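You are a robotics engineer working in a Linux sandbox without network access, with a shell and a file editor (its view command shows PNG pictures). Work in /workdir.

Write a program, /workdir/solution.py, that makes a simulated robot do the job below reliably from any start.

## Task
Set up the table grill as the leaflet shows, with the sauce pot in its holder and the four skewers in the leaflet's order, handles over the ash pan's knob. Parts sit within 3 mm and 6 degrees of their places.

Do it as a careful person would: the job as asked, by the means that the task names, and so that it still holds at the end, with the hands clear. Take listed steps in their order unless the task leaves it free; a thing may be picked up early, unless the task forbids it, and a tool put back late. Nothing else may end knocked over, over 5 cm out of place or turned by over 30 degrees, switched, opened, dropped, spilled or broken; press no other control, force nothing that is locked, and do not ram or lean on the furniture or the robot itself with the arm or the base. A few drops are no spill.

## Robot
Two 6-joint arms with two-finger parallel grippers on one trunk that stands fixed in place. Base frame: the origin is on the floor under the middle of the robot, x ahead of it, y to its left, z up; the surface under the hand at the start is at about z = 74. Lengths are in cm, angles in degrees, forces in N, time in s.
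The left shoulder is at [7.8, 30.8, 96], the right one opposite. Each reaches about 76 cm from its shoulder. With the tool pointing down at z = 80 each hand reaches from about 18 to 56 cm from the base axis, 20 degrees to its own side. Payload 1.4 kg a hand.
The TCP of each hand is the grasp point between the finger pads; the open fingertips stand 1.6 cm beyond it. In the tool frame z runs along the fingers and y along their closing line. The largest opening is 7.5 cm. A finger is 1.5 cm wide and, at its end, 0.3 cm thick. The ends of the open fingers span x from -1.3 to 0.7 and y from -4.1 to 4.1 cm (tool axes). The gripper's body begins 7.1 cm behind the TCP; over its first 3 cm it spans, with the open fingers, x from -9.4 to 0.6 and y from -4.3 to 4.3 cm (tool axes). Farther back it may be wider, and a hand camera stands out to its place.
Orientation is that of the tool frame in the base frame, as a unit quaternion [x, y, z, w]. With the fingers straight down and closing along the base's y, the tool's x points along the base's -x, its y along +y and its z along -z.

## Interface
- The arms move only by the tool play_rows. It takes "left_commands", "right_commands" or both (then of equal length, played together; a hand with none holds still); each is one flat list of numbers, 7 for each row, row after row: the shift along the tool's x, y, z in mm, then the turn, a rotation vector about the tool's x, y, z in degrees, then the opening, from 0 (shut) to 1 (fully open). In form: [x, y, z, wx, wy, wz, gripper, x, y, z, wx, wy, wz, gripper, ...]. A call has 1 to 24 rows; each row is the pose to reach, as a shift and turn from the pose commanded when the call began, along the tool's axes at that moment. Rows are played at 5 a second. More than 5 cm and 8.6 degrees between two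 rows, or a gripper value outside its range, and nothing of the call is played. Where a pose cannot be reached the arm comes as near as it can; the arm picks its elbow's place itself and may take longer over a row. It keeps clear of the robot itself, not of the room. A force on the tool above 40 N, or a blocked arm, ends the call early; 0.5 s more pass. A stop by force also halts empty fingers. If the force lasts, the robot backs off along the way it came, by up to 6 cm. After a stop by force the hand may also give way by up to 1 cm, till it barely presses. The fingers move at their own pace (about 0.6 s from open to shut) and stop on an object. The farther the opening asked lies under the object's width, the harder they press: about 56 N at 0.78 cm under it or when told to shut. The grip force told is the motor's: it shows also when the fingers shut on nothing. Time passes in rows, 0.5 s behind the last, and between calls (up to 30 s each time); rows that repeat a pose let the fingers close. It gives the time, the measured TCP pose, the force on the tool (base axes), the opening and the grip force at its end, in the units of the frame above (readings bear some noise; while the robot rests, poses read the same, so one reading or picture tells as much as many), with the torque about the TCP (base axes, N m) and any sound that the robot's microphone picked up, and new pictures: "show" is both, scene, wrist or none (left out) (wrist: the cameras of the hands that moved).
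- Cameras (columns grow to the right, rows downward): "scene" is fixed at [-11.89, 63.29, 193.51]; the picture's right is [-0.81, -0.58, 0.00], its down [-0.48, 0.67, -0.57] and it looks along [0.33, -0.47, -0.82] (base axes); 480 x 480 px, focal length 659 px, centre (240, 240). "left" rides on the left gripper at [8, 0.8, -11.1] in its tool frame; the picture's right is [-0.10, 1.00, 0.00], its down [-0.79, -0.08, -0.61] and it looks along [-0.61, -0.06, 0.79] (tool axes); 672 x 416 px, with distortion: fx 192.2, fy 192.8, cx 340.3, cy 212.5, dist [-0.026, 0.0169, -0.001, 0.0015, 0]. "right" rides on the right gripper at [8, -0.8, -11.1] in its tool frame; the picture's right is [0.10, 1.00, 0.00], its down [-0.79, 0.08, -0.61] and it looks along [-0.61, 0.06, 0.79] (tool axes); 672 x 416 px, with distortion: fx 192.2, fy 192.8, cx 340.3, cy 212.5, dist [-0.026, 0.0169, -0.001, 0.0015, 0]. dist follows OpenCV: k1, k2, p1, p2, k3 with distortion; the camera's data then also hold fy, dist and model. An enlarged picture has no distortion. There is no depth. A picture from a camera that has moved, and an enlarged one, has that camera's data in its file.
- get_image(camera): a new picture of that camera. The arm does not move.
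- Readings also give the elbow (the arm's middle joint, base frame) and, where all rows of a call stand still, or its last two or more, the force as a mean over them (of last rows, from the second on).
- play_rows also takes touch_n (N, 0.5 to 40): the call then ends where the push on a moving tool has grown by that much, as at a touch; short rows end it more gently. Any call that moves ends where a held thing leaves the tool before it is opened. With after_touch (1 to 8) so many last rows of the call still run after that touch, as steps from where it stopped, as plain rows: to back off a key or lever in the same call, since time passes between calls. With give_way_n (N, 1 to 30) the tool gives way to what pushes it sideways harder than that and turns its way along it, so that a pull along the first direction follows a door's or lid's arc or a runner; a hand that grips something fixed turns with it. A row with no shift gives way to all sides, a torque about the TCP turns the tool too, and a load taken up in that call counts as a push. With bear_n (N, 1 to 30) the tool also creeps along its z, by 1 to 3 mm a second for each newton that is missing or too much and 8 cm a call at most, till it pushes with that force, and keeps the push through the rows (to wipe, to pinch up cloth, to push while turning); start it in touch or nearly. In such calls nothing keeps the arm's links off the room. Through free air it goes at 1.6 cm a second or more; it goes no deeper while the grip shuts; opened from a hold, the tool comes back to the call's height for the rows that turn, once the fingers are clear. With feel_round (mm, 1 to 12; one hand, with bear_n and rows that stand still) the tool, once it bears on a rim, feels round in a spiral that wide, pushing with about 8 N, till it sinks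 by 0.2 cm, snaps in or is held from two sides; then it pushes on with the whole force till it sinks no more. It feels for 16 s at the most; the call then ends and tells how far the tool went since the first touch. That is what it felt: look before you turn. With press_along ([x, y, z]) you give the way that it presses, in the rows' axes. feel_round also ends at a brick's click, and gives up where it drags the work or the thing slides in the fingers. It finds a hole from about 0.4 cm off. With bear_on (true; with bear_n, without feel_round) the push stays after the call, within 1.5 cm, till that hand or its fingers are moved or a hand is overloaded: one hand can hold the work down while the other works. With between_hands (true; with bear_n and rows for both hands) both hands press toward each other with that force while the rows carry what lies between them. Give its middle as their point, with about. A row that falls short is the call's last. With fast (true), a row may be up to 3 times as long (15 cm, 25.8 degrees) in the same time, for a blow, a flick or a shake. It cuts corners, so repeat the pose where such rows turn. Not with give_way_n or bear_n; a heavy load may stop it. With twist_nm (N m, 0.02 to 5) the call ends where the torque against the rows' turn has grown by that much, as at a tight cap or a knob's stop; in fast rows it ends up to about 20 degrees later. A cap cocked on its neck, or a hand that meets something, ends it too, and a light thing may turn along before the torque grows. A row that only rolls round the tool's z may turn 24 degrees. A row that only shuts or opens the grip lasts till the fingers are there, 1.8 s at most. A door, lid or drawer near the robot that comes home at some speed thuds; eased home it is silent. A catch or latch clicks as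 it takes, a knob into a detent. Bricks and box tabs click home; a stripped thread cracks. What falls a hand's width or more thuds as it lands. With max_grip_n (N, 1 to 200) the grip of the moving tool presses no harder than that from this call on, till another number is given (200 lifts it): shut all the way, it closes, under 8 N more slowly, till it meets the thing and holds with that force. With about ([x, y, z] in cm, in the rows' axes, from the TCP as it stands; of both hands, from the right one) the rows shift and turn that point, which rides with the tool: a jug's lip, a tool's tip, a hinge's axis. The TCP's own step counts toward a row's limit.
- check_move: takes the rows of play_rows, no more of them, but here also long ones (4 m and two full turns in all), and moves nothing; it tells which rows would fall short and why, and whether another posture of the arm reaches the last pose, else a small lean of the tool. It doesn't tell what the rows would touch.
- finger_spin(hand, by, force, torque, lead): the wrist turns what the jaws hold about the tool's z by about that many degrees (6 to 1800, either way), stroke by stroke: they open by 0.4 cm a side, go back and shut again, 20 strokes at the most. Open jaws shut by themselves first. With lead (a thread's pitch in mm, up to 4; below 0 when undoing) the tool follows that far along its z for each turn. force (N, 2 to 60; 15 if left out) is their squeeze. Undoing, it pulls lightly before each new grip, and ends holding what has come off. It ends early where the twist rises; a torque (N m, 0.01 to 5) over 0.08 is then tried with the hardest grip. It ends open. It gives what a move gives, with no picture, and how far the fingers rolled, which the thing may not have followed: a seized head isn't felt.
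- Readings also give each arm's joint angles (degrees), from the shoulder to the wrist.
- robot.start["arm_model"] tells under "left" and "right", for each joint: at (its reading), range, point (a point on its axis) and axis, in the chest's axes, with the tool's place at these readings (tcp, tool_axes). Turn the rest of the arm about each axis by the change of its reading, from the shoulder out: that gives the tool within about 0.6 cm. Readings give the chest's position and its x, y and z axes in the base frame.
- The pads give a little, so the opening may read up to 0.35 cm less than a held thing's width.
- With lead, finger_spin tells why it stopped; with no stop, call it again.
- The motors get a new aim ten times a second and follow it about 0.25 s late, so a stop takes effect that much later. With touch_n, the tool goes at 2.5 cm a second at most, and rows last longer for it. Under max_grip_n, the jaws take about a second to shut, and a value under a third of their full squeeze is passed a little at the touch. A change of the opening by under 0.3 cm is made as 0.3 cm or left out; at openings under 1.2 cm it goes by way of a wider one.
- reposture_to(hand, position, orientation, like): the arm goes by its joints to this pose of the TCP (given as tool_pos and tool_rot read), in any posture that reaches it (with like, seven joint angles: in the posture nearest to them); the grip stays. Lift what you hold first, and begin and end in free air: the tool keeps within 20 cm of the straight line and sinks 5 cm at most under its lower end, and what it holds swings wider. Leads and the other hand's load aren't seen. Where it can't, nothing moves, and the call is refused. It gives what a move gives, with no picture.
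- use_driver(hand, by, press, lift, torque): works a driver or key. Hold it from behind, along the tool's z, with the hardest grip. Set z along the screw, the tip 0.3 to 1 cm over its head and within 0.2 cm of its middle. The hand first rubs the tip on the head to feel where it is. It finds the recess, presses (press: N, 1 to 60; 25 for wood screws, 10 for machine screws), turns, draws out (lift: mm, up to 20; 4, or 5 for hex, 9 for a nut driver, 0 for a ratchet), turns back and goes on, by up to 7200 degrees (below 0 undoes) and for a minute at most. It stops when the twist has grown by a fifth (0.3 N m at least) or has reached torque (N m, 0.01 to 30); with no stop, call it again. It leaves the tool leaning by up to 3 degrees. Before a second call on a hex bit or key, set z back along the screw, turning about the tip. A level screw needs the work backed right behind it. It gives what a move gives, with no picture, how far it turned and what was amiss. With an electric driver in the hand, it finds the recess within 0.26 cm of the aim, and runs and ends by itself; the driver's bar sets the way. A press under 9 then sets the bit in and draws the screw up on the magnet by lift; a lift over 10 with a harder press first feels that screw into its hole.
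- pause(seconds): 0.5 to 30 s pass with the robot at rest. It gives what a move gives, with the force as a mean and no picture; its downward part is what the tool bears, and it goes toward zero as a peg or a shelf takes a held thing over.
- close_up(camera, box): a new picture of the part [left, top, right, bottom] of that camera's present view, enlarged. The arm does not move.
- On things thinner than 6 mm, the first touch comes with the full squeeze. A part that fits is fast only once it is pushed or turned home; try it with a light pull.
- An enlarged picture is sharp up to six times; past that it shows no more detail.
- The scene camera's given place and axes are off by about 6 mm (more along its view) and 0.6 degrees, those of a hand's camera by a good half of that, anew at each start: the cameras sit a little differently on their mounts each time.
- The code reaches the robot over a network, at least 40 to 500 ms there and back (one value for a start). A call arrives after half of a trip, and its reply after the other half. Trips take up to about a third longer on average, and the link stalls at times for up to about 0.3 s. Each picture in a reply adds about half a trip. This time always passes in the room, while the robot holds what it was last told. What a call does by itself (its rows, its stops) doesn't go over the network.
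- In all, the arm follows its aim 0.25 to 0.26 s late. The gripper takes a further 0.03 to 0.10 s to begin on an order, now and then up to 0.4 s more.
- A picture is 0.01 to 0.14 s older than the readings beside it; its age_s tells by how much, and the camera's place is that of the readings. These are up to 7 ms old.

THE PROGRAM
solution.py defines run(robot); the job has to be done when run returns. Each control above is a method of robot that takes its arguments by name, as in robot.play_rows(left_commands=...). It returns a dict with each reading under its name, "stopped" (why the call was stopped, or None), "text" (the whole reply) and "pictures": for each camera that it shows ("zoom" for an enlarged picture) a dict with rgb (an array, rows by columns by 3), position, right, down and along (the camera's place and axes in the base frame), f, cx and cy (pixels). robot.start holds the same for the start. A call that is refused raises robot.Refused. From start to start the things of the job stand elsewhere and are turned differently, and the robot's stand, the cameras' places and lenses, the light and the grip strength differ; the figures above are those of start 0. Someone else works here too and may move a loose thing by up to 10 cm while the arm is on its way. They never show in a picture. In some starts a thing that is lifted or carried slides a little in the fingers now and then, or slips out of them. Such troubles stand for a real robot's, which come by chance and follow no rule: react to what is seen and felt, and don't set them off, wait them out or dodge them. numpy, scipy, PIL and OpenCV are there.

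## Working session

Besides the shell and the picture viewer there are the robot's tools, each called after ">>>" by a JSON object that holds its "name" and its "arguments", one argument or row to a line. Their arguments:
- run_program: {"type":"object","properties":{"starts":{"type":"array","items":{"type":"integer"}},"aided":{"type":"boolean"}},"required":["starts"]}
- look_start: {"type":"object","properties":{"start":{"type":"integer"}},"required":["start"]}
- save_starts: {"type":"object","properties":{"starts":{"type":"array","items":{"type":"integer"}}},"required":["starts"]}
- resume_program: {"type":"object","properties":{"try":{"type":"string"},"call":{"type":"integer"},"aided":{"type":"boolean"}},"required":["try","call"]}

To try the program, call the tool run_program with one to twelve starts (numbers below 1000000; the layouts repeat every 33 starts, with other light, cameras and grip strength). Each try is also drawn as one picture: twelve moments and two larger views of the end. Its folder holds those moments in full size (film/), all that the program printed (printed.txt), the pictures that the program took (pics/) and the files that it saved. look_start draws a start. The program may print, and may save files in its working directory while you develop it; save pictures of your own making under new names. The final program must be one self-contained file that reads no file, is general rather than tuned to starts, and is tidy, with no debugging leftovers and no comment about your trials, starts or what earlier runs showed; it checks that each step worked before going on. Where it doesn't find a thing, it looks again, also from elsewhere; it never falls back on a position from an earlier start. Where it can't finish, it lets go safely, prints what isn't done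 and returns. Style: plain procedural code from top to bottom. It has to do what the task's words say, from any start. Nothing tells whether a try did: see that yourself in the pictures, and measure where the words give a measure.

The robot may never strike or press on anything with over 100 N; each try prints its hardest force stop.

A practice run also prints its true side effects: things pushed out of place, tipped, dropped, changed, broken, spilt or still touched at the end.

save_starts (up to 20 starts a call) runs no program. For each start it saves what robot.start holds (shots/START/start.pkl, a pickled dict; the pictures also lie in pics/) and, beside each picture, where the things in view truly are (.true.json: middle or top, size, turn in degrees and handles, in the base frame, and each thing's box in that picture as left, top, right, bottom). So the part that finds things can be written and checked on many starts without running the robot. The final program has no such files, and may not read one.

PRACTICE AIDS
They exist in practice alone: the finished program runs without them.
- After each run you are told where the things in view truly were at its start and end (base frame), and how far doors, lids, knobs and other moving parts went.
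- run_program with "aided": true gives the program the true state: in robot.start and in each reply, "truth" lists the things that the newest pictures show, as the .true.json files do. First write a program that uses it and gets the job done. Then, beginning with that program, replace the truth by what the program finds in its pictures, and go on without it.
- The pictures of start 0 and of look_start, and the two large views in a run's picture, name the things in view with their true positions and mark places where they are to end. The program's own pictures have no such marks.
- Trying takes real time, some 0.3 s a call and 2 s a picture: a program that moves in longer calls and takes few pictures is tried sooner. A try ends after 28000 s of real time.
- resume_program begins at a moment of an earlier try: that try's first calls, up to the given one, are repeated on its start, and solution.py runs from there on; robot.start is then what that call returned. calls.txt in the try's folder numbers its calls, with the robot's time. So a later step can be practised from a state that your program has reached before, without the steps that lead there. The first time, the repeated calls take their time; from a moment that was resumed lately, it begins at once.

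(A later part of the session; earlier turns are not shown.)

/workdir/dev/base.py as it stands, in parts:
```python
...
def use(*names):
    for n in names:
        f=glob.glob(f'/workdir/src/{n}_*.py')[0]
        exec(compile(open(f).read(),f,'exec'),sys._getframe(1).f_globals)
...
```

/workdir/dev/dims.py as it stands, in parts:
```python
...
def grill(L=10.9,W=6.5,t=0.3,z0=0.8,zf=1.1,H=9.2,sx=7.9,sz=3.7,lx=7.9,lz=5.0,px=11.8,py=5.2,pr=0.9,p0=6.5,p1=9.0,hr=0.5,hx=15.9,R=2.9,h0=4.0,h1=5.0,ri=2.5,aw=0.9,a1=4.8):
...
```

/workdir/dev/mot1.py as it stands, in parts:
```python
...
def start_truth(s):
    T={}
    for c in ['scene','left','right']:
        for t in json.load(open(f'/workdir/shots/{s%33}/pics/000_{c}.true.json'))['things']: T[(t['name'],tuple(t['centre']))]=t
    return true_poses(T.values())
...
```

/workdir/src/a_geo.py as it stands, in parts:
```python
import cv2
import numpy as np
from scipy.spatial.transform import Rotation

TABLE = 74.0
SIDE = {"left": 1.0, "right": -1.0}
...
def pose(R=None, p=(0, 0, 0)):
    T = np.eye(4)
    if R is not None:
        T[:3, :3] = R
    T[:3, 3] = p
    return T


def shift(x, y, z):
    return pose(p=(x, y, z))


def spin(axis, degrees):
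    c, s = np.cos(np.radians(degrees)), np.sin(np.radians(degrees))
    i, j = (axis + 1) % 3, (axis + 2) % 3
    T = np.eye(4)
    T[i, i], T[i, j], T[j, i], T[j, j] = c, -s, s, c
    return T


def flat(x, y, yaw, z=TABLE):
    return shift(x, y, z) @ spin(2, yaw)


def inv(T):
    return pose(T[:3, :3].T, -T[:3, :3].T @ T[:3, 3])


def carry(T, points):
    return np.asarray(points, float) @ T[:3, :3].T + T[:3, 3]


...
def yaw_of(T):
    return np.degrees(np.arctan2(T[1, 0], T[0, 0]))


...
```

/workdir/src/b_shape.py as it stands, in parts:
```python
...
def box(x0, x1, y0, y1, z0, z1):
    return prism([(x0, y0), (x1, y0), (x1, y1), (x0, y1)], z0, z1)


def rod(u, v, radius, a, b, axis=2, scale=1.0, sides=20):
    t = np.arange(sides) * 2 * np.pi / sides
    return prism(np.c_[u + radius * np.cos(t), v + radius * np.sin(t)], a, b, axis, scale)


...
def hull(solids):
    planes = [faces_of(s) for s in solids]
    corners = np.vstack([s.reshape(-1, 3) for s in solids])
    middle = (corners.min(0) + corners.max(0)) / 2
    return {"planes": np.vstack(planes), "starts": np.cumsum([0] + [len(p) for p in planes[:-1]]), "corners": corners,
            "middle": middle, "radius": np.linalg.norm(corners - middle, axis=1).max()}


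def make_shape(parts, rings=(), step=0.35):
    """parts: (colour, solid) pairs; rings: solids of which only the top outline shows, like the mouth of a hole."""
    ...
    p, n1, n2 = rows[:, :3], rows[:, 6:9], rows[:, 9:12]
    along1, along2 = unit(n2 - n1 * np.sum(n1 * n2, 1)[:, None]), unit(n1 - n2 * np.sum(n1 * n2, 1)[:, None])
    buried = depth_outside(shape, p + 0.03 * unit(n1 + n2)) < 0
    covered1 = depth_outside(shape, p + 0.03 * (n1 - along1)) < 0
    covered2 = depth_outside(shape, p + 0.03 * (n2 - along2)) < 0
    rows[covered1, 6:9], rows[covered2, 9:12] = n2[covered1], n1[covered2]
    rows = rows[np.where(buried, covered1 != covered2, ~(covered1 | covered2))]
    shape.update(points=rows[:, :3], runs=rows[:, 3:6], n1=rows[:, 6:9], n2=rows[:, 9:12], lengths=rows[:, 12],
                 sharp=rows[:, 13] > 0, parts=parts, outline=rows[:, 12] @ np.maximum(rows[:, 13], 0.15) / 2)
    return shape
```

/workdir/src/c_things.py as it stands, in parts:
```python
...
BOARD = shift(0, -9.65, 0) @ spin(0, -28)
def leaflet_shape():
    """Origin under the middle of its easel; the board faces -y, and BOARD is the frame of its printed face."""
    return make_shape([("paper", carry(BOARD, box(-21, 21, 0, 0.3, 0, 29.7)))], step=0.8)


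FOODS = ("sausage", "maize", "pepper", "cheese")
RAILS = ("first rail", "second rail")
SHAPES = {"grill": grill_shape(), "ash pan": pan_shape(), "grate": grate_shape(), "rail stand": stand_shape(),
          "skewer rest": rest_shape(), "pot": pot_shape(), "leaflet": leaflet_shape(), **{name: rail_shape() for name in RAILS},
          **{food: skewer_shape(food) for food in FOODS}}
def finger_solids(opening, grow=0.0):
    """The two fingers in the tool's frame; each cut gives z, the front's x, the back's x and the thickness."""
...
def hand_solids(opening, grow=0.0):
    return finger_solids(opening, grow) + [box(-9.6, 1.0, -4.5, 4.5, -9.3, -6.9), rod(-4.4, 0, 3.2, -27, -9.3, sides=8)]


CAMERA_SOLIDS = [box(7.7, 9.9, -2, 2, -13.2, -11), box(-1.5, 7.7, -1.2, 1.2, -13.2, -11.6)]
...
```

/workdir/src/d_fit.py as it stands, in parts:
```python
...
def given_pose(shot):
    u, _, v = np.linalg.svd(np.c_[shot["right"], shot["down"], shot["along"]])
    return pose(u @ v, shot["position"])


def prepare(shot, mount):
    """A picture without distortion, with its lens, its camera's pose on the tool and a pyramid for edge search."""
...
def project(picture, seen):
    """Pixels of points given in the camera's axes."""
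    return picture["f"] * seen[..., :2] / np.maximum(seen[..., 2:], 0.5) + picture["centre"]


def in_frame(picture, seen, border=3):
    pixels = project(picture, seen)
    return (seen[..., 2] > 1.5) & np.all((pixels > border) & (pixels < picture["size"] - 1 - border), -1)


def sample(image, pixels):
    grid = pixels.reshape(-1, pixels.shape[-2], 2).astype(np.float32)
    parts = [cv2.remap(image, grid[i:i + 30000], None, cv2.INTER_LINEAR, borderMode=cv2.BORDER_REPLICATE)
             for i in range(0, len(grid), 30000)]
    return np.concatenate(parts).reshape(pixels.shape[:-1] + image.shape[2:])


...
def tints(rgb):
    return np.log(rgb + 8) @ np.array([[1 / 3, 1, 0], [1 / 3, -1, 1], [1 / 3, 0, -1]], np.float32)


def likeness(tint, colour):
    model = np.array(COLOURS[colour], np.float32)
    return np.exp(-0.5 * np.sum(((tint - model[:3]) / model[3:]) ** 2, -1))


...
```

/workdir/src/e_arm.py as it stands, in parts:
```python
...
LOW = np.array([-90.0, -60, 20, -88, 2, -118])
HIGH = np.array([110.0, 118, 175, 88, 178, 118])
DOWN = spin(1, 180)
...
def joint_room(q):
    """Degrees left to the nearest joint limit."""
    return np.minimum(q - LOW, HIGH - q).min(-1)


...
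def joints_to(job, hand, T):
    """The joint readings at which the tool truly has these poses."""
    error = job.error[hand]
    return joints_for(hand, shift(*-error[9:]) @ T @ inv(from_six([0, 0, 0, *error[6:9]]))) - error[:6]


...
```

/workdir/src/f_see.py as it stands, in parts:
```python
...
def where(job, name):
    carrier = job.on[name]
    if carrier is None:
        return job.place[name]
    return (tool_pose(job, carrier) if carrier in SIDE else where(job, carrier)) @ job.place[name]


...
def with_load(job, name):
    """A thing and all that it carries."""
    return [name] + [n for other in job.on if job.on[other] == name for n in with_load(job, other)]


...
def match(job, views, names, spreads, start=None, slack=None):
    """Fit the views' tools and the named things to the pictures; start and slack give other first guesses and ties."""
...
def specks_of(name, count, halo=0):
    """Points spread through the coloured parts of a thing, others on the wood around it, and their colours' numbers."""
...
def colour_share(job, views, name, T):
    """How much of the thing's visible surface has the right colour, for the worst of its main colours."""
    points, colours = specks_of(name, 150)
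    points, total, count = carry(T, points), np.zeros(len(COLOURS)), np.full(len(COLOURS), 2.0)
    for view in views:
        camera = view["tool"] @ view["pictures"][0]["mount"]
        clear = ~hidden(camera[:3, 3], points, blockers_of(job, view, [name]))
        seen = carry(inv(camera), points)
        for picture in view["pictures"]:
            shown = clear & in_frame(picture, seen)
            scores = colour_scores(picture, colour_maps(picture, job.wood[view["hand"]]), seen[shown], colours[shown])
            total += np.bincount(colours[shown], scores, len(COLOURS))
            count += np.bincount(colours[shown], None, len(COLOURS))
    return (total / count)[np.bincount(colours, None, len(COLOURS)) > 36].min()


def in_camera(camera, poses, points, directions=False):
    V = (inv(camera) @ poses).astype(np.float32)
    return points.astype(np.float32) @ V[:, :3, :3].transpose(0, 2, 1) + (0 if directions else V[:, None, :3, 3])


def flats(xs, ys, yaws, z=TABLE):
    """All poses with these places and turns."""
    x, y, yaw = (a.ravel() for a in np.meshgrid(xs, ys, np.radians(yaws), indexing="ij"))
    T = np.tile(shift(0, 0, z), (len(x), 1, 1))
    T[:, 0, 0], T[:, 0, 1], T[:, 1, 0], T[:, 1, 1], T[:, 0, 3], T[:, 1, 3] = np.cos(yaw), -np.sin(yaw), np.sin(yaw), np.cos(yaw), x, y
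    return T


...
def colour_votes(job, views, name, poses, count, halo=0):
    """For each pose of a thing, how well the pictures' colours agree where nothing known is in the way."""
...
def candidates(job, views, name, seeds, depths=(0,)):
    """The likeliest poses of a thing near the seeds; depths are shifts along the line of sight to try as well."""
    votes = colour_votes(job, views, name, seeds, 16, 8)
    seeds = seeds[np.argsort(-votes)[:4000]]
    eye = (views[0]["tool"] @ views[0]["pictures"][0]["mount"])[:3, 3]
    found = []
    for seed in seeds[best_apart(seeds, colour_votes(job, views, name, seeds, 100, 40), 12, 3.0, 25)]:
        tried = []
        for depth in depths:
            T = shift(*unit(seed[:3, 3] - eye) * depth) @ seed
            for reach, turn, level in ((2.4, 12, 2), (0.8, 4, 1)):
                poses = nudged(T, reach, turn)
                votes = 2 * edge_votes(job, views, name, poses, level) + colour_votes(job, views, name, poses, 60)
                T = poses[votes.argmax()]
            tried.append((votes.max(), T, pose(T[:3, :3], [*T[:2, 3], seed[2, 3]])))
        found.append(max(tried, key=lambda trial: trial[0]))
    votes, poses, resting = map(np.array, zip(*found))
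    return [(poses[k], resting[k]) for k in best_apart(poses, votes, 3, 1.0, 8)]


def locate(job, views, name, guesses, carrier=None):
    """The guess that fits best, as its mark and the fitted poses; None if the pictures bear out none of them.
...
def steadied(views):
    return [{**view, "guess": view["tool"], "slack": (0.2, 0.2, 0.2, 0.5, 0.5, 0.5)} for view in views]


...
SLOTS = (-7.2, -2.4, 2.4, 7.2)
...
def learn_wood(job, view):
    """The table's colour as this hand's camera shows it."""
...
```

View /workdir/view/a.png

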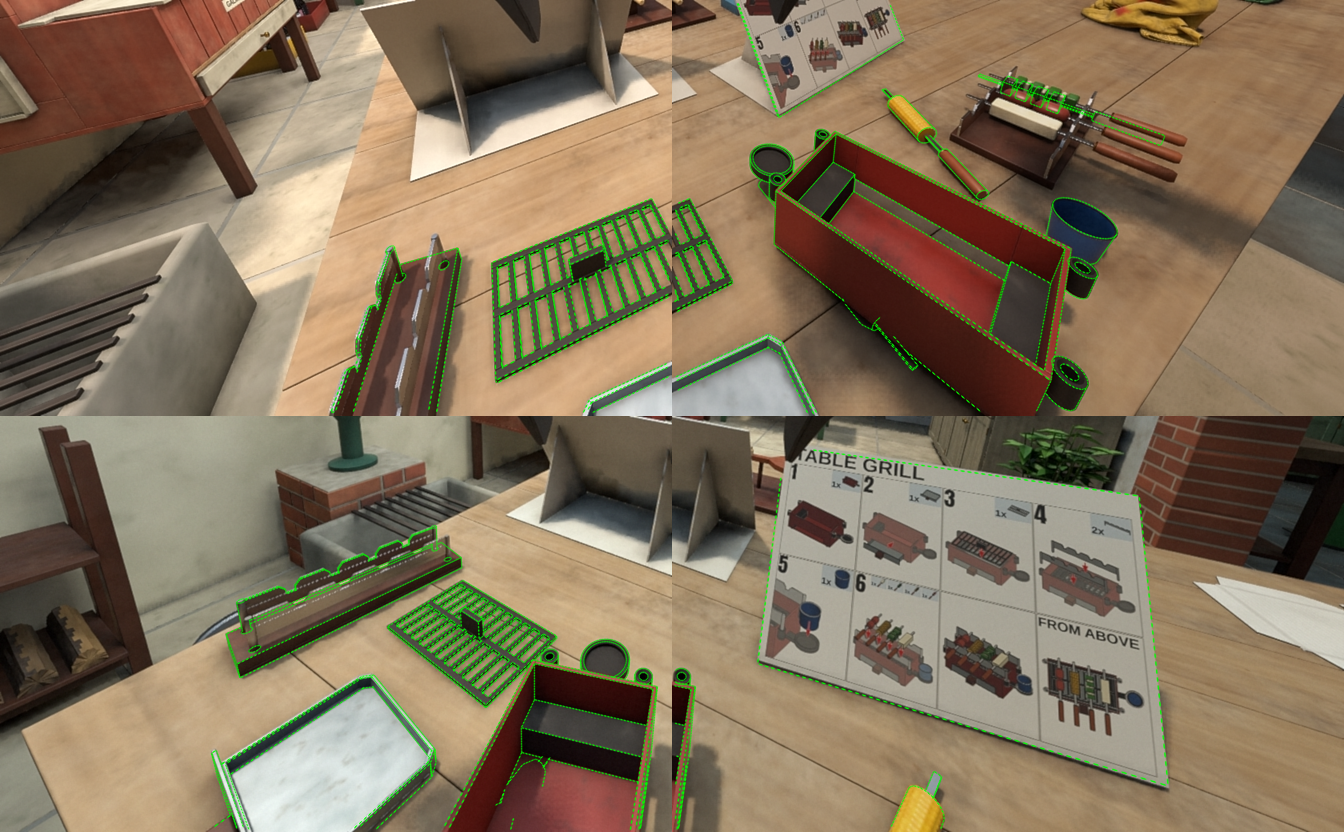

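```bash
cd /workdir && python3 - <<'EOF'
p='/workdir/src/f_see.py'; t=open(p).read()
t=t.replace('''    points, colours = specks_of(name, 150)
''','''    if name in RAILS:
        return 0.5
    points, colours = specks_of(name, 150)
''')
t=t.replace('''    votes = colour_votes(job, views, name, seeds, 16, 8)
''','''    for other in set(job.place) - set(with_load(job, name)) - job.lost:
        local = carry(inv(where(job, other)), (seeds @ np.r_[SHAPES[name]["middle"], 1])[:, :3]) - SHAPES[other]["middle"]
        seeds = seeds[np.any(np.abs(local[:, :2]) > np.ptp(SHAPES[other]["corners"], axis=0)[:2] / 2 - 1, 1)]
    votes = colour_votes(job, views, name, seeds, 16, 8)
''')
open(p,'w').write(t)
p='/workdir/src/c_things.py'; t=open(p).read()
t=t.replace('''    return make_shape([("paper", carry(BOARD, box(-21, 21, 0, 0.3, 0, 29.7)))], step=0.8)
''','''    shape = make_shape([("paper", carry(BOARD, box(-21, 21, 0, 0.3, 0, 29.7)))], step=0.8)
    shape["bulk"] = [box(-21, 21, 2.33 * k - 9.65, 9.65, 0, 4.4 * k + 4.4) for k in range(6)]
    return shape
''')
open(p,'w').write(t)
p='/workdir/src/b_shape.py'; t=open(p).read()
t=t.replace("parts=parts, outline=","parts=parts, bulk=[solid for _, solid in parts],\n                 outline=")
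open(p,'w').write(t)
p='/workdir/src/e_arm.py'; t=open(p).read()
t=t.replace('''    """Degrees left to the nearest joint limit."""
    return np.minimum(q - LOW, HIGH - q).min(-1)''','''    """Degrees left to the nearest joint limit; those of an elbow that is nearly straight count less."""
    return np.minimum((q - LOW) * [1, 1, 0.45, 1, 1, 1], HIGH - q).min(-1)''')
open(p,'w').write(t)
EOF
cat > src/g_plan.py <<'EOF'
# ---------------------------------------------------------------- the relief of the table, and grasps

CELL, CORNER, CELLS = 0.4, np.array([0.0, -104.0]), (280, 470)


def relief(placed, margin=0.0):
    """The height of these (name, pose) pairs over each cell of the table, widened by a margin."""
    heights = np.full(CELLS, TABLE, np.float32)
    solids = [carry(T, solid.reshape(-1, 3)) for name, T in placed for solid in SHAPES[name]["bulk"]]
    for corners in sorted(solids, key=lambda corners: corners[:, 2].max()):
        outline = cv2.convexHull(np.rint((corners[:, :2] - CORNER)[:, ::-1] / CELL * 16).astype(np.int32))
        cv2.fillConvexPoly(heights, outline, float(corners[:, 2].max()), shift=4)
    size = 2 * int(round(margin / CELL)) + 1
    return cv2.dilate(heights, cv2.getStructuringElement(cv2.MORPH_ELLIPSE, (size, size)))


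def under(grid, points):
    cells = np.clip((points[..., :2] - CORNER.astype(np.float32)) / CELL + 0.5, 0, np.array(CELLS, np.float32) - 1).astype(int)
    return grid[cells[..., 0], cells[..., 1]]


def spread_out(poses, points):
    """The points as each of many poses carries them."""
    return in_camera(np.eye(4), poses, points)


def standing(job, leave=()):
    """The (name, pose) pairs of all things that no hand holds."""
    gone = [n for name in job.on if name in leave or job.on[name] in SIDE for n in with_load(job, name)]
    return [(name, where(job, name)) for name in job.place if name not in gone]


def wire(solids, step):
    """Points along the edges of solids."""
    points = []
    for low, high in solids:
        for a, b in [*zip(low, high), *zip(low, np.roll(low, 1, 0)), *zip(high, np.roll(high, 1, 0))]:
            points += list(np.linspace(a, b, int(np.linalg.norm(b - a) / step) + 2))
    points = np.array(points)
    return points[np.unique(np.rint(points / (0.6 * step)), axis=0, return_index=True)[1]]


BODY = wire(hand_solids(7.5)[-2:-1] + CAMERA_SOLIDS + [rod(-4.4, 0, 3.2, -14, -9.3, sides=8)], 2.0)
SKIN = {name: wire(shape["bulk"], 2.0) for name, shape in SHAPES.items()}


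def finger_points(opening):
    solids = np.array(finger_solids(opening))
    return np.vstack([solids[[0, 6], 0].reshape(-1, 3), solids[:, 1].reshape(-1, 3), solids[[4, 5, 10, 11]].mean(1).reshape(-1, 3)])


def pinch(point, heading, tilt, lean=0.0):
    """A tool whose fingers close across the heading and lean toward it by tilt."""
    return shift(*point) @ spin(2, heading) @ spin(0, lean) @ spin(1, -tilt) @ DOWN


def grasps_for(name):
    """Each grasp is the tool's pose on the thing, the thing's width there, the opening before it, and a cost."""
    tilts = (-12, 0, 12, 24, 35, 44)
    if name == "ash pan":
        grasps = [(pinch((0, -1.55, 2.5), h, t), 3.1, 5.0, abs(t) / 25) for h in (0, 180) for t in tilts[:-1]]
    elif name == "grate":
        grasps = [(pinch((0, 0, 2.4), h, t), 0.72, 2.8, abs(t) / 35) for h in (0, 180) for t in tilts]
        grasps += [(pinch((0, 0, 2.4), h, t), 3.8, 5.6, 0.8 + abs(t) / 35) for h in (-90, 90) for t in tilts]
    elif name in RAILS:
        grasps = [(pinch((x, 0, 5.0), h, t), 0.3, 2.2, abs(x) / 4 + abs(t) / 30) for x in (-4.8, 0, 4.8) for h in (0, 180) for t in tilts]
    elif name == "pot":
        grasps = [(pinch((0, 0, 3.4), h, t), 4.9, 6.8, t / 30) for h in range(0, 360, 30) for t in (0, 15, 30, 42)]
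    elif name == "grill":
        spots = [((x, y, 7.9), h, abs(x) / 12) for x in (-6, 0, 6) for y in (-6.31, 6.31) for h in (0, 180)]
        spots += [((x, 0, 7.9), h, 1.0) for x in (-10.81, 10.81) for h in (-90, 90)]
        grasps = [(pinch(p, h, t), 0.37, 2.8, cost + t / 30) for p, h, cost in spots for t in (0, 18, 36)]
    else:
        grasps = [(pinch((0, y, 0.5), h, t, lean), 1.58, 3.1, (-9.4 - y) / 4 + abs(t) / 35 + abs(lean) / 25 + (h < 0) / 3)
                  for y in (-9.4, -12.4) for h in (-90, 90) for t in tilts for lean in (-20, 0, 20)]
    return [dict(zip(("pose", "width", "opening", "cost"), grasp)) for grasp in grasps]


GRASPS = {name: grasps_for(name) for name in ("grill", "ash pan", "grate", "pot", *RAILS, *FOODS)}


def reach_cost(job, hand, tools, rise=7.0):
    """The cost of holding the tool in each of these poses and a little above it; infinite out of reach."""
    room = np.minimum(joint_room(joints_to(job, hand, tools)), joint_room(joints_to(job, hand, shift(0, 0, rise) @ tools)) + 2)
    return np.where(room > 5, (np.maximum(15 - room, 0) / 7) ** 2, np.inf)


def crowding(grids, tools, opening):
    """The cost of what stands close to the open hand in these poses; infinite where the hand would touch it."""
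    fingers, body = spread_out(tools, finger_points(opening)), spread_out(tools, BODY)
    tight, wide = ((under(grids[k], fingers) > fingers[..., 2] + 0.15).any(1) | (under(grids[k + 1], body) > body[..., 2] - 0.6 - k).any(1)
                   for k in (0, 1))
    return np.where(tight, np.inf, wide * 1.5)


def surroundings(placed):
    return [relief(placed, margin) for margin in (0.0, 0.8, 1.6)]


def grasp_costs(job, name, poses, grids=None):
    """The cost of each hand's each grasp on a thing in each of these poses, among what the grids hold."""
    costs = np.zeros((2, len(GRASPS[name]), len(poses)))
    for k, grasp in enumerate(GRASPS[name]):
        tools = poses @ grasp["pose"]
        costs[:, k] = [reach_cost(job, hand, tools) + grasp["cost"] / 2 for hand in SIDE]
        some = np.isfinite(costs[:, k]).any(0)
        if grids is not None and some.any():
            costs[:, k, some] += crowding(grids, tools[some], grasp["opening"])
    return costs


# ---------------------------------------------------------------- where the parts belong, and how they get there

RAIL_SEAT = 6.95
PAN_STOP, PAN_START = 3.4, 13.8


def seats_for(job, name):
    """The poses on the grill in which a part is in its place."""
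    if name == "ash pan":
        return [shift(0, -6.5, 1.4)]
    if name == "grate":
        return [shift(0, 0, 4.58) @ spin(2, a) for a in (0, 180)]
    if name == "pot":
        return [shift(16, 0, 5.0) @ spin(2, a) for a in range(0, 360, 30)]
    if name in FOODS:
        return [shift(SLOTS[job.order.index(name)], 0, RAIL_SEAT + 4.63)]
    taken = [job.place[n][1, 3] for n in RAILS if n != name and job.on.get(n) == "grill"]
    return [shift(0, y, RAIL_SEAT) @ spin(2, a) for y in (-5, 5) if all(abs(y - other) > 5 for other in taken) for a in (0, 180)]


def seat_costs(job, name, grills, seat, grids=None):
    """The cost of each hand's each grasp for bringing a part to a seat, for each of these poses of the grill."""
    if name != "ash pan":
        return grasp_costs(job, name, grills @ seat, grids)
    return np.maximum(*(grasp_costs(job, name, grills @ shift(0, -out, 0.3) @ seat, grids) for out in (PAN_STOP, PAN_START)))


def lifting_costs(job, name):
    return grasp_costs(job, name, where(job, name)[None], surroundings(standing(job, [name])))[..., 0]


def seating_costs(job, name, grill):
    """The costs for each hand, grasp and seat, with the grill in this pose."""
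    load = with_load(job, "grill")
    grids = surroundings([(n, grill @ inv(where(job, "grill")) @ T if n in load else T) for n, T in standing(job, [name])])
    return np.concatenate([seat_costs(job, name, grill[None], seat, grids) for seat in seats_for(job, name)], 2)


def cheapest(costs):
    """The least cost, and the hand, the grasp's number and any further index that go with it."""
    side, *rest = np.unravel_index(costs.argmin(), costs.shape)
    return costs.min(), list(SIDE)[side], *rest


def filled(x0, x1, y0, y1, step=2.0):
    return flats(np.linspace(x0, x1, int((x1 - x0) / step) + 2), np.linspace(y0, y1, int((y1 - y0) / step) + 2), [0], 0)[:, :3, 3]


def footprint(name):
    low, high = SHAPES[name]["corners"].min(0), SHAPES[name]["corners"].max(0)
    if name == "ash pan":
        return np.vstack([filled(-8, 8, -0.3, 12.2), filled(-1.3, 1.3, -3.1, 0)])
    return SKIN[name] if name == "pot" else filled(low[0], high[0], low[1], high[1])


def distances(taken):
    """For each cell the distance to the nearest cell that is taken."""
    return np.minimum(cv2.distanceTransform((~taken).astype(np.uint8), cv2.DIST_L2, 5) * CELL, 50)


def parking(job, name, seating, barred=None):
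    """The best way to set a thing down elsewhere on the table, so that it can go to its seat from there."""
    x0, x1, y0, y1 = job.table
    here, others = where(job, name), standing(job, [name])
    spots = flats(np.arange(x0 + 2, min(x1, 66), 2.0), np.arange(y0, y1, 2.0), yaw_of(here) + np.arange(0, 360, 30),
                  TABLE + (1.4 if name in FOODS else 0))
    spots = spots[np.linalg.norm(spots[:, :2, 3] - here[:2, 3], axis=1) < 45]
    taken = relief(others) > TABLE + 0.1
    points = spread_out(spots, footprint(name))
    room = under(distances(taken if barred is None else taken | barred), points).min(1)
    inside = np.all((points[..., :2] > [x0, y0]) & (points[..., :2] < [x1, y1]), (1, 2))
    extra = np.maximum(3.5 - room, 0) / 2 + np.linalg.norm(spots[:, :2, 3] - here[:2, 3], axis=1) / 25
    index = np.flatnonzero(inside & (room > 1.2))
    index = index[np.argsort(extra[index])[:1500]]
    if not len(index):
        return np.inf, None, None, None
    there = grasp_costs(job, name, spots[index], surroundings(others))
    onward = (there + seating.min(2)[..., None]).min((0, 1))
    cost, hand, grasp, spot = cheapest(lifting_costs(job, name)[..., None] + there + onward + extra[index])
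    return cost, hand, GRASPS[name][grasp], spots[index[spot]]


# ---------------------------------------------------------------- where the grill has to stand, and its way there

PARTS = ("ash pan", "grate", *RAILS, "pot", *FOODS)
GRILL_LOW = np.vstack([filled(-11, 11, -6.5, 6.5), [(x, y, 0) for x in (-12.6, 12.6) for y in (-5.6, 5.6)]])
GRILL_HIGH = np.vstack([rod(16, 0, 2.8, 0, 0, sides=10)[0], [(13, 0, 0), (16, 0, 0)]])
LANE = np.vstack([filled(-8.5, 8.5, -21, -6.5), filled(-4, 4, -25, -21)])
SECOND_GRASP = 5.0


def working_costs(job, grills):
    """How hard the rest of the job is with the grill in each of these poses."""
    total, middle = np.zeros(len(grills)), flat(50, 0, 0)
    grids = surroundings([("grill", middle)])
    for name in PARTS:
        if job.on[name] == "grill":
            continue
        live, lifting, costs = np.isfinite(total), lifting_costs(job, name)[..., None], []
        for seat in seats_for(job, name)[::3 if name == "pot" else 1]:
            held = middle @ (shift(0, -PAN_STOP, 0.3) if name == "ash pan" else np.eye(4)) @ seat
            tight = np.array([crowding(grids, (held @ grasp["pose"])[None], grasp["opening"]) for grasp in GRASPS[name]])
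            seating = seat_costs(job, name, grills[live], seat) + tight
            again = np.inf if name in RAILS else SECOND_GRASP + 3 * (name in FOODS)
            costs.append(np.minimum((lifting + seating).min((0, 1)), 1.5 * seating.min((0, 1)) + again))
        costs = np.array(costs)
        total[live] += costs.reshape(-1, 2, live.sum()).min(1).mean(0) if name in RAILS else costs.min(0)
        if not np.isfinite(total).any():
            break
    return total


def grill_ways(job, loose):
    """The cheapest way for the grill for each choice of loose things to clear away, as (cost, those things, its poses)."""
    here, (x0, x1, _, _) = where(job, "grill"), job.table
    axes = [here[k, 3] + 2.0 * np.arange(min((low - here[k, 3]) // 2, 0), max((high - here[k, 3]) // 2, 0) + 1)
            for k, low, high in ((0, 34, 60), (1, -36, 14))] + [yaw_of(here) + np.arange(0, 360, 10.0)]
    grills = flats(*axes)
    number = np.arange(len(grills)).reshape([len(axis) for axis in axes])
    start = number[np.abs(axes[0] - here[0, 3]).argmin(), np.abs(axes[1] - here[1, 3]).argmin(), 0]
    low, high, lane = (spread_out(grills, points) for points in (GRILL_LOW, GRILL_HIGH, LANE))
    rooms, lanes = {}, {}
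    for name in ["fixed"] + loose:
        heights = relief(standing(job, loose + ["grill"]) if name == "fixed" else [(name, where(job, name))])
        clear = distances(heights > TABLE + 0.1)
        room = np.minimum(under(clear, low).min(1), under(distances(heights > TABLE + 3.5), high).min(1))
        if name == "fixed":
            room = np.minimum(room, np.minimum(low[..., 0].min(1) - x0 + 2.5, x1 + 6 - low[..., 0].max(1)))
        rooms[name] = np.where(room >= min(1.6, max(room[start] - 0.3, 0.1)), room, 0)
        lanes[name] = (under(clear, lane).min(1) > 1.2) | (name == "ash pan") | (job.on["ash pan"] == "grill")
    ends = np.zeros(number.shape, bool)
    ends[np.unravel_index(start, number.shape)[0] % 2::2, np.unravel_index(start, number.shape)[1] % 2::2, ::2] = True
    ends = ends.ravel() & (rooms["fixed"] > 0) & lanes["fixed"]
    work = np.full(len(grills), np.inf)
    work[ends] = working_costs(job, grills[ends])
    steps = []
    for i, j, k in itertools.product((-1, 0, 1), repeat=3):
        a = number[max(-i, 0):len(axes[0]) - max(i, 0), max(-j, 0):len(axes[1]) - max(j, 0)]
        b = np.roll(number, (-i, -j, -k), (0, 1, 2))[max(-i, 0):len(axes[0]) - max(i, 0), max(-j, 0):len(axes[1]) - max(j, 0)]
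        steps.append(np.c_[a.ravel(), b.ravel(), np.full(a.size, 0.2 * np.sqrt(i * i + j * j + k * k) + 1e-6)])
    steps = np.vstack(steps)
    a, b = steps[:, 0].astype(int), steps[:, 1].astype(int)
    ways = []
    for cleared in (c for count in range(len(loose) + 1) for c in itertools.combinations(loose, count)):
        kept = [name for name in rooms if name not in cleared]
        room = np.min([rooms[name] for name in kept], 0)
        tight, free = np.maximum(4 - room, 0), room[b] > 0
        graph = csr_matrix((steps[free, 2] * (1 + tight[b[free]]), (a[free], b[free])), (len(grills),) * 2)
        length, before = dijkstra(graph, indices=start, return_predecessors=True)
        cost = np.where(np.all([lanes[name] for name in kept], 0), work + length + (length > 0) * (5 + tight), np.inf)
        way = [cost.argmin()]
        while np.isfinite(cost.min()) and way[-1] != start:
            way.append(before[way[-1]])
        ways.append((cost.min() + sum(2.5 if name == "pot" else 4 for name in cleared), cleared, grills[way[::-1]]))
    return sorted((way for way in ways if np.isfinite(way[0])), key=lambda way: way[0])


def swept(way):
    """The cells that the grill passes over on its way, with the lane that the ash pan needs at its end."""
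    taken = np.zeros(CELLS, np.uint8)
    for points in [*spread_out(way, GRILL_LOW), *spread_out(way, GRILL_HIGH), carry(way[-1], LANE)]:
        cv2.fillConvexPoly(taken, cv2.convexHull(np.rint((points[:, :2] - CORNER)[:, ::-1] / CELL).astype(np.int32)), 1)
    return distances(taken > 0) < 1.2


def grill_plan(job):
    """The grill's way and the moves that clear it, each as (name, hand, grasp, spot); None if there is none."""
    loose = [name for name in PARTS if job.on[name] is None and name not in job.lost and np.isfinite(lifting_costs(job, name).min())]
    for _, cleared, way in grill_ways(job, loose):
        known, moves = dict(job.place), []
        for name in sorted(cleared, key=lambda name: SHAPES[name]["radius"]):
            for other in cleared:
                job.lost.add(other)
            seating = np.concatenate([seat_costs(job, name, way[-1:], seat) for seat in seats_for(job, name)], 2)
            job.lost -= set(cleared)
            cost, hand, grasp, spot = parking(job, name, np.where(np.isfinite(seating), seating, 3 * SECOND_GRASP), swept(way))
            if not np.isfinite(cost):
                break
            moves.append((name, hand, grasp, spot))
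            job.place[name] = spot
        job.place = known
        if len(moves) == len(cleared):
            return way, moves
    return None
EOF
python3 - <<'EOF'
p='/workdir/src/g_plan.py'; t=open(p).read()
t=t.replace('''            for other in cleared:
                job.lost.add(other)
''','').replace('''            job.lost -= set(cleared)
''','')
open(p,'w').write(t)
p='/workdir/src/a_geo.py'; t=open(p).read()
t=t.replace("import cv2\nimport numpy as np\nfrom scipy.spatial","import itertools\nfrom types import SimpleNamespace\n\nimport cv2\nimport numpy as np\nfrom scipy.sparse import csr_matrix\nfrom scipy.sparse.csgraph import dijkstra\nfrom scipy.spatial")
open(p,'w').write(t)
EOF
cat > dev/mklay.py <<'EOF'
from base import *
use('a','b','c','d','e','f','g')
from mot1 import start_truth,overlay
def TRACE(*a): pass
out={};ims=[]
for s in range(33):
    W=start_truth(s);d=pickle.load(open(f'/workdir/shots/{s}/start.pkl','rb'))
    if 'skewer rest' not in W: W['skewer rest']=W['cheese']@shift(2.4,0,-3.3)
    sh=d['pictures']['scene'];C=given_pose(sh)
    v={'hand':'scene','tool':C,'guess':C,'slack':(.6,.6,.6,.6,.6,.6),'cover':hull([box(0,.1,0,.1,-9,-8)]),'pictures':[prepare(sh,np.eye(4))]}
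    job=SimpleNamespace(on={n:None for n in W},place=dict(W),wood={},lost=set());learn_wood(job,v)
    v['tool']=match(job,[v],list(W),(1,1,.7,.5,.4,.3),slack={n:(.02,)*6 for n in W})[0][0]
    seeds=flats(np.arange(62,92,2.),np.arange(-60,-14,2.),np.arange(-110,-70,9))
    r=locate(job,steadied([v]),'leaflet',candidates(job,[v],'leaflet',seeds))
    p=v['pictures'][0];xs=np.arange(14,45,.5);prof=[]
    for x in xs:
        P=carry(inv(v['tool']),flats([x],np.arange(-70,20,1.),[0])[:,:3,3]);P=P[in_frame(p,P)]
        prof.append(np.mean(likeness((tints(sample(p['tones'][0],project(p,P)[None]))[0]-job.wood['scene'])*[0.3,1,1],'wood')>0.25) if len(P) else 0)
    prof=np.array(prof);k=np.argmax(prof[4:]+prof[3:-1]-prof[1:-3]-prof[:-4]);edge=xs[k+2]
    xmin=min(carry(T,SHAPES[n]['corners'])[:,0].min() for n,T in W.items() if n not in FOODS and n!='grill')
    if r: W['leaflet']=r[1]['leaflet']
    out[s]=(W,edge);print(s,'edge',edge,'xmin %.1f'%xmin,r and ('leaf %.0f %.0f %.0f'%(*W['leaflet'][:2,3],yaw_of(W['leaflet']))),end=' | ')
pickle.dump(out,open('lays.pkl','wb'))
EOF
cd dev && time python3 mklay.py
```

```text
0 edge 19.5 xmin 21.5 leaf 71 -39 -88 | 1 edge 28.0 xmin 35.8 leaf 75 -43 -99 | 2 edge 30.0 xmin 34.5 leaf 86 -39 -92 | 3 edge 24.5 xmin 26.3 leaf 78 -19 -87 | 4 edge 17.0 xmin 35.0 leaf 82 -46 -110 | 5 edge 25.0 xmin 27.5 leaf 67 -41 -95 | 6 edge 17.0 xmin 26.9 leaf 72 -41 -83 | 7 edge 30.0 xmin 32.4 leaf 83 -31 -104 | 8 edge 20.0 xmin 25.3 leaf 72 -34 -91 | 9 edge 18.0 xmin 31.0 leaf 81 -43 -91 | 10 edge 16.5 xmin 35.3 leaf 80 -47 -107 | 11 edge 16.0 xmin 40.8 leaf 93 -45 -98 | 12 edge 16.5 xmin 28.9 leaf 79 -25 -73 | 13 edge 34.0 xmin 32.8 leaf 87 -38 -77 | 14 edge 22.0 xmin 38.3 leaf 87 -33 -98 | 15 edge 19.5 xmin 24.1 leaf 71 -28 -85 | 16 edge 24.5 xmin 27.5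 leaf 78 -32 -97 | 17 edge 15.0 xmin 30.5 leaf 87 -30 -101 | 18 edge 26.0 xmin 26.4 None | 19 edge 18.0 xmin 31.6 leaf 83 -17 -104 | 20 edge 25.0 xmin 28.3 leaf 77 -57 -94 | 21 edge 16.0 xmin 36.0 leaf 80 -41 -72 | 22 edge 29.5 xmin 31.0 leaf 85 -44 -88 | 23 edge 19.5 xmin 24.4 leaf 76 -37 -77 | 24 edge 24.5 xmin 29.5 leaf 82 -22 -83 | 25 edge 27.5 xmin 30.2 leaf 81 -23 -89 | 26 edge 34.5 xmin 40.1 leaf 83 -49 -69 | 27 edge 22.5 xmin 28.1 leaf 77 -35 -88 | 28 edge 25.0 xmin 28.0 leaf 82 -33 -110 | 29 edge 24.0 xmin 27.8 leaf 79 -40 -94 | 30 edge 19.0 xmin 23.4 leaf 70 -29 -80 | 31 edge 27.5 xmin 33.3 None | 32 edge 24.5 xmin 32.1 leaf 73 -32 -94 | 
real	0m16.008s
user	0m22.247s
sys	0m0.276s
```

```bash
cd /workdir; ls; wc -l src/* dev/*.py; cat src/a_geo.py src/b_shape.py
```

```text
dev
pics
runs
shots
solution.py
src
start0
view
    75 src/a_geo.py
    80 src/b_shape.py
   117 src/c_things.py
   213 src/d_fit.py
    92 src/e_arm.py
   274 src/f_see.py
   292 src/g_plan.py
     9 dev/base.py
    38 dev/cal.py
    33 dev/cal2.py
    25 dev/cal3.py
    39 dev/col.py
    47 dev/det.py
   147 dev/dims.py
    43 dev/fing.py
    37 dev/k0.py
    45 dev/kin.py
    15 dev/lay.py
    29 dev/lay2.py
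    23 dev/mklay.py
    16 dev/mont.py
    32 dev/mot0.py
    61 dev/mot1.py
    12 dev/sheet.py
    20 dev/top.py
    11 dev/v1.py
     9 dev/v2.py
    36 dev/v3.py
    12 dev/v4.py
    11 dev/v5.py
    16 dev/v6.py
  1909 total
import itertools
from types import SimpleNamespace

import cv2
import numpy as np
from scipy.sparse import csr_matrix
from scipy.sparse.csgraph import dijkstra
from scipy.spatial.transform import Rotation

TABLE = 74.0
SIDE = {"left": 1.0, "right": -1.0}
OTHER = {"left": "right", "right": "left"}
UP = np.array([0.0, 0.0, 1.0])


# ---------------------------------------------------------------- poses (4 x 4 matrices; cm, degrees)

def pose(R=None, p=(0, 0, 0)):
    T = np.eye(4)
    if R is not None:
        T[:3, :3] = R
    T[:3, 3] = p
    return T


def shift(x, y, z):
    return pose(p=(x, y, z))


def spin(axis, degrees):
    c, s = np.cos(np.radians(degrees)), np.sin(np.radians(degrees))
    i, j = (axis + 1) % 3, (axis + 2) % 3
    T = np.eye(4)
    T[i, i], T[i, j], T[j, i], T[j, j] = c, -s, s, c
    return T


def flat(x, y, yaw, z=TABLE):
    return shift(x, y, z) @ spin(2, yaw)


def inv(T):
    return pose(T[:3, :3].T, -T[:3, :3].T @ T[:3, 3])


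def carry(T, points):
    return np.asarray(points, float) @ T[:3, :3].T + T[:3, 3]


def to_six(T):
    return np.r_[T[:3, 3], Rotation.from_matrix(T[:3, :3]).as_rotvec(degrees=True)]


def from_six(v):
    return pose(Rotation.from_rotvec(np.array(v[3:], float), degrees=True).as_matrix(), v[:3])


def gap(A, B):
    """Distance and angle between two poses."""
    v = to_six(inv(A) @ B)
    return np.linalg.norm(v[:3]), np.linalg.norm(v[3:])


def yaw_of(T):
    return np.degrees(np.arctan2(T[1, 0], T[0, 0]))


def unit(v):
    return v / np.maximum(np.linalg.norm(v, axis=-1, keepdims=True), 1e-9)


def blend(A, B, t):
    return A @ from_six(to_six(inv(A) @ B) * t)


# ---------------------------------------------------------------- shapes, made of convex prisms

def prism(outline, a, b, axis=2, scale=1.0):
    """A convex outline drawn out from a to b along an axis; its far end may be scaled."""
    outline = np.array(outline, float)
    far = outline.mean(0) + (outline - outline.mean(0)) * scale
    return np.array([np.insert(outline, axis, a, 1), np.insert(far, axis, b, 1)])


def box(x0, x1, y0, y1, z0, z1):
    return prism([(x0, y0), (x1, y0), (x1, y1), (x0, y1)], z0, z1)


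def rod(u, v, radius, a, b, axis=2, scale=1.0, sides=20):
    t = np.arange(sides) * 2 * np.pi / sides
    return prism(np.c_[u + radius * np.cos(t), v + radius * np.sin(t)], a, b, axis, scale)


def wall(p, q, thick, z0, z1):
    """An upright wall on the left of the line from p to q."""
    p, q = np.array(p, float), np.array(q, float)
    n = unit(np.array([p[1] - q[1], q[0] - p[0]])) * thick
    return prism([p, q, q + n, p + n], z0, z1)


def faces_of(solid):
    low, high = solid
    normals = np.cross(np.roll(low, -1, 0) - low, high - low)
    caps = [np.cross(end[1] - end[0], end[2] - end[0]) for end in solid]
    normals, anchors = unit(np.vstack([normals, caps])), np.vstack([low, low[0], high[0]])
    normals *= np.sign(np.sum(normals * (anchors - solid.mean((0, 1))), 1))[:, None]
    return np.c_[normals, -np.sum(normals * anchors, 1)]


def depth_outside(shape, points):
    """How far points lie outside a shape (never more than the true distance; below 0 inside)."""
    side = points @ shape["planes"][:, :3].T + shape["planes"][:, 3]
    return np.maximum.reduceat(side, shape["starts"], 1).min(1)


def hull(solids):
    planes = [faces_of(s) for s in solids]
    corners = np.vstack([s.reshape(-1, 3) for s in solids])
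    middle = (corners.min(0) + corners.max(0)) / 2
    return {"planes": np.vstack(planes), "starts": np.cumsum([0] + [len(p) for p in planes[:-1]]), "corners": corners,
            "middle": middle, "radius": np.linalg.norm(corners - middle, axis=1).max()}


def make_shape(parts, rings=(), step=0.35):
    """parts: (colour, solid) pairs; rings: solids of which only the top outline shows, like the mouth of a hole."""
    shape = hull([solid for _, solid in parts])
    rows = []
    for colour, solid in list(parts) + [("", r) for r in rings]:
        normals, n = faces_of(solid)[:, :3], solid.shape[1]
        for i in range(n):
            j = (i + 1) % n
            edges = [(solid[1, i], solid[1, j], normals[i], normals[n + 1])]
            if colour:
                edges += [(solid[0, i], solid[0, j], normals[i], normals[n]),
                          (solid[0, j], solid[1, j], normals[i], normals[j])]
            for a, b, n1, n2 in edges:
                length = np.linalg.norm(b - a)
                count = int(np.ceil(length / step - 1e-6))
                for t in (np.arange(count) + 0.5) / count:
                    rows.append(np.r_[a + (b - a) * t, unit(b - a), n1 if colour else n2, n2, length / count,
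                                      not colour or n1 @ n2 < 0.8])
    rows = np.array(rows)
    p, n1, n2 = rows[:, :3], rows[:, 6:9], rows[:, 9:12]
    along1, along2 = unit(n2 - n1 * np.sum(n1 * n2, 1)[:, None]), unit(n1 - n2 * np.sum(n1 * n2, 1)[:, None])
    buried = depth_outside(shape, p + 0.03 * unit(n1 + n2)) < 0
    covered1 = depth_outside(shape, p + 0.03 * (n1 - along1)) < 0
    covered2 = depth_outside(shape, p + 0.03 * (n2 - along2)) < 0
    rows[covered1, 6:9], rows[covered2, 9:12] = n2[covered1], n1[covered2]
    rows = rows[np.where(buried, covered1 != covered2, ~(covered1 | covered2))]
    shape.update(points=rows[:, :3], runs=rows[:, 3:6], n1=rows[:, 6:9], n2=rows[:, 9:12], lengths=rows[:, 12],
                 sharp=rows[:, 13] > 0, parts=parts, bulk=[solid for _, solid in parts],
                 outline=rows[:, 12] @ np.maximum(rows[:, 13], 0.15) / 2)
    return shape
```

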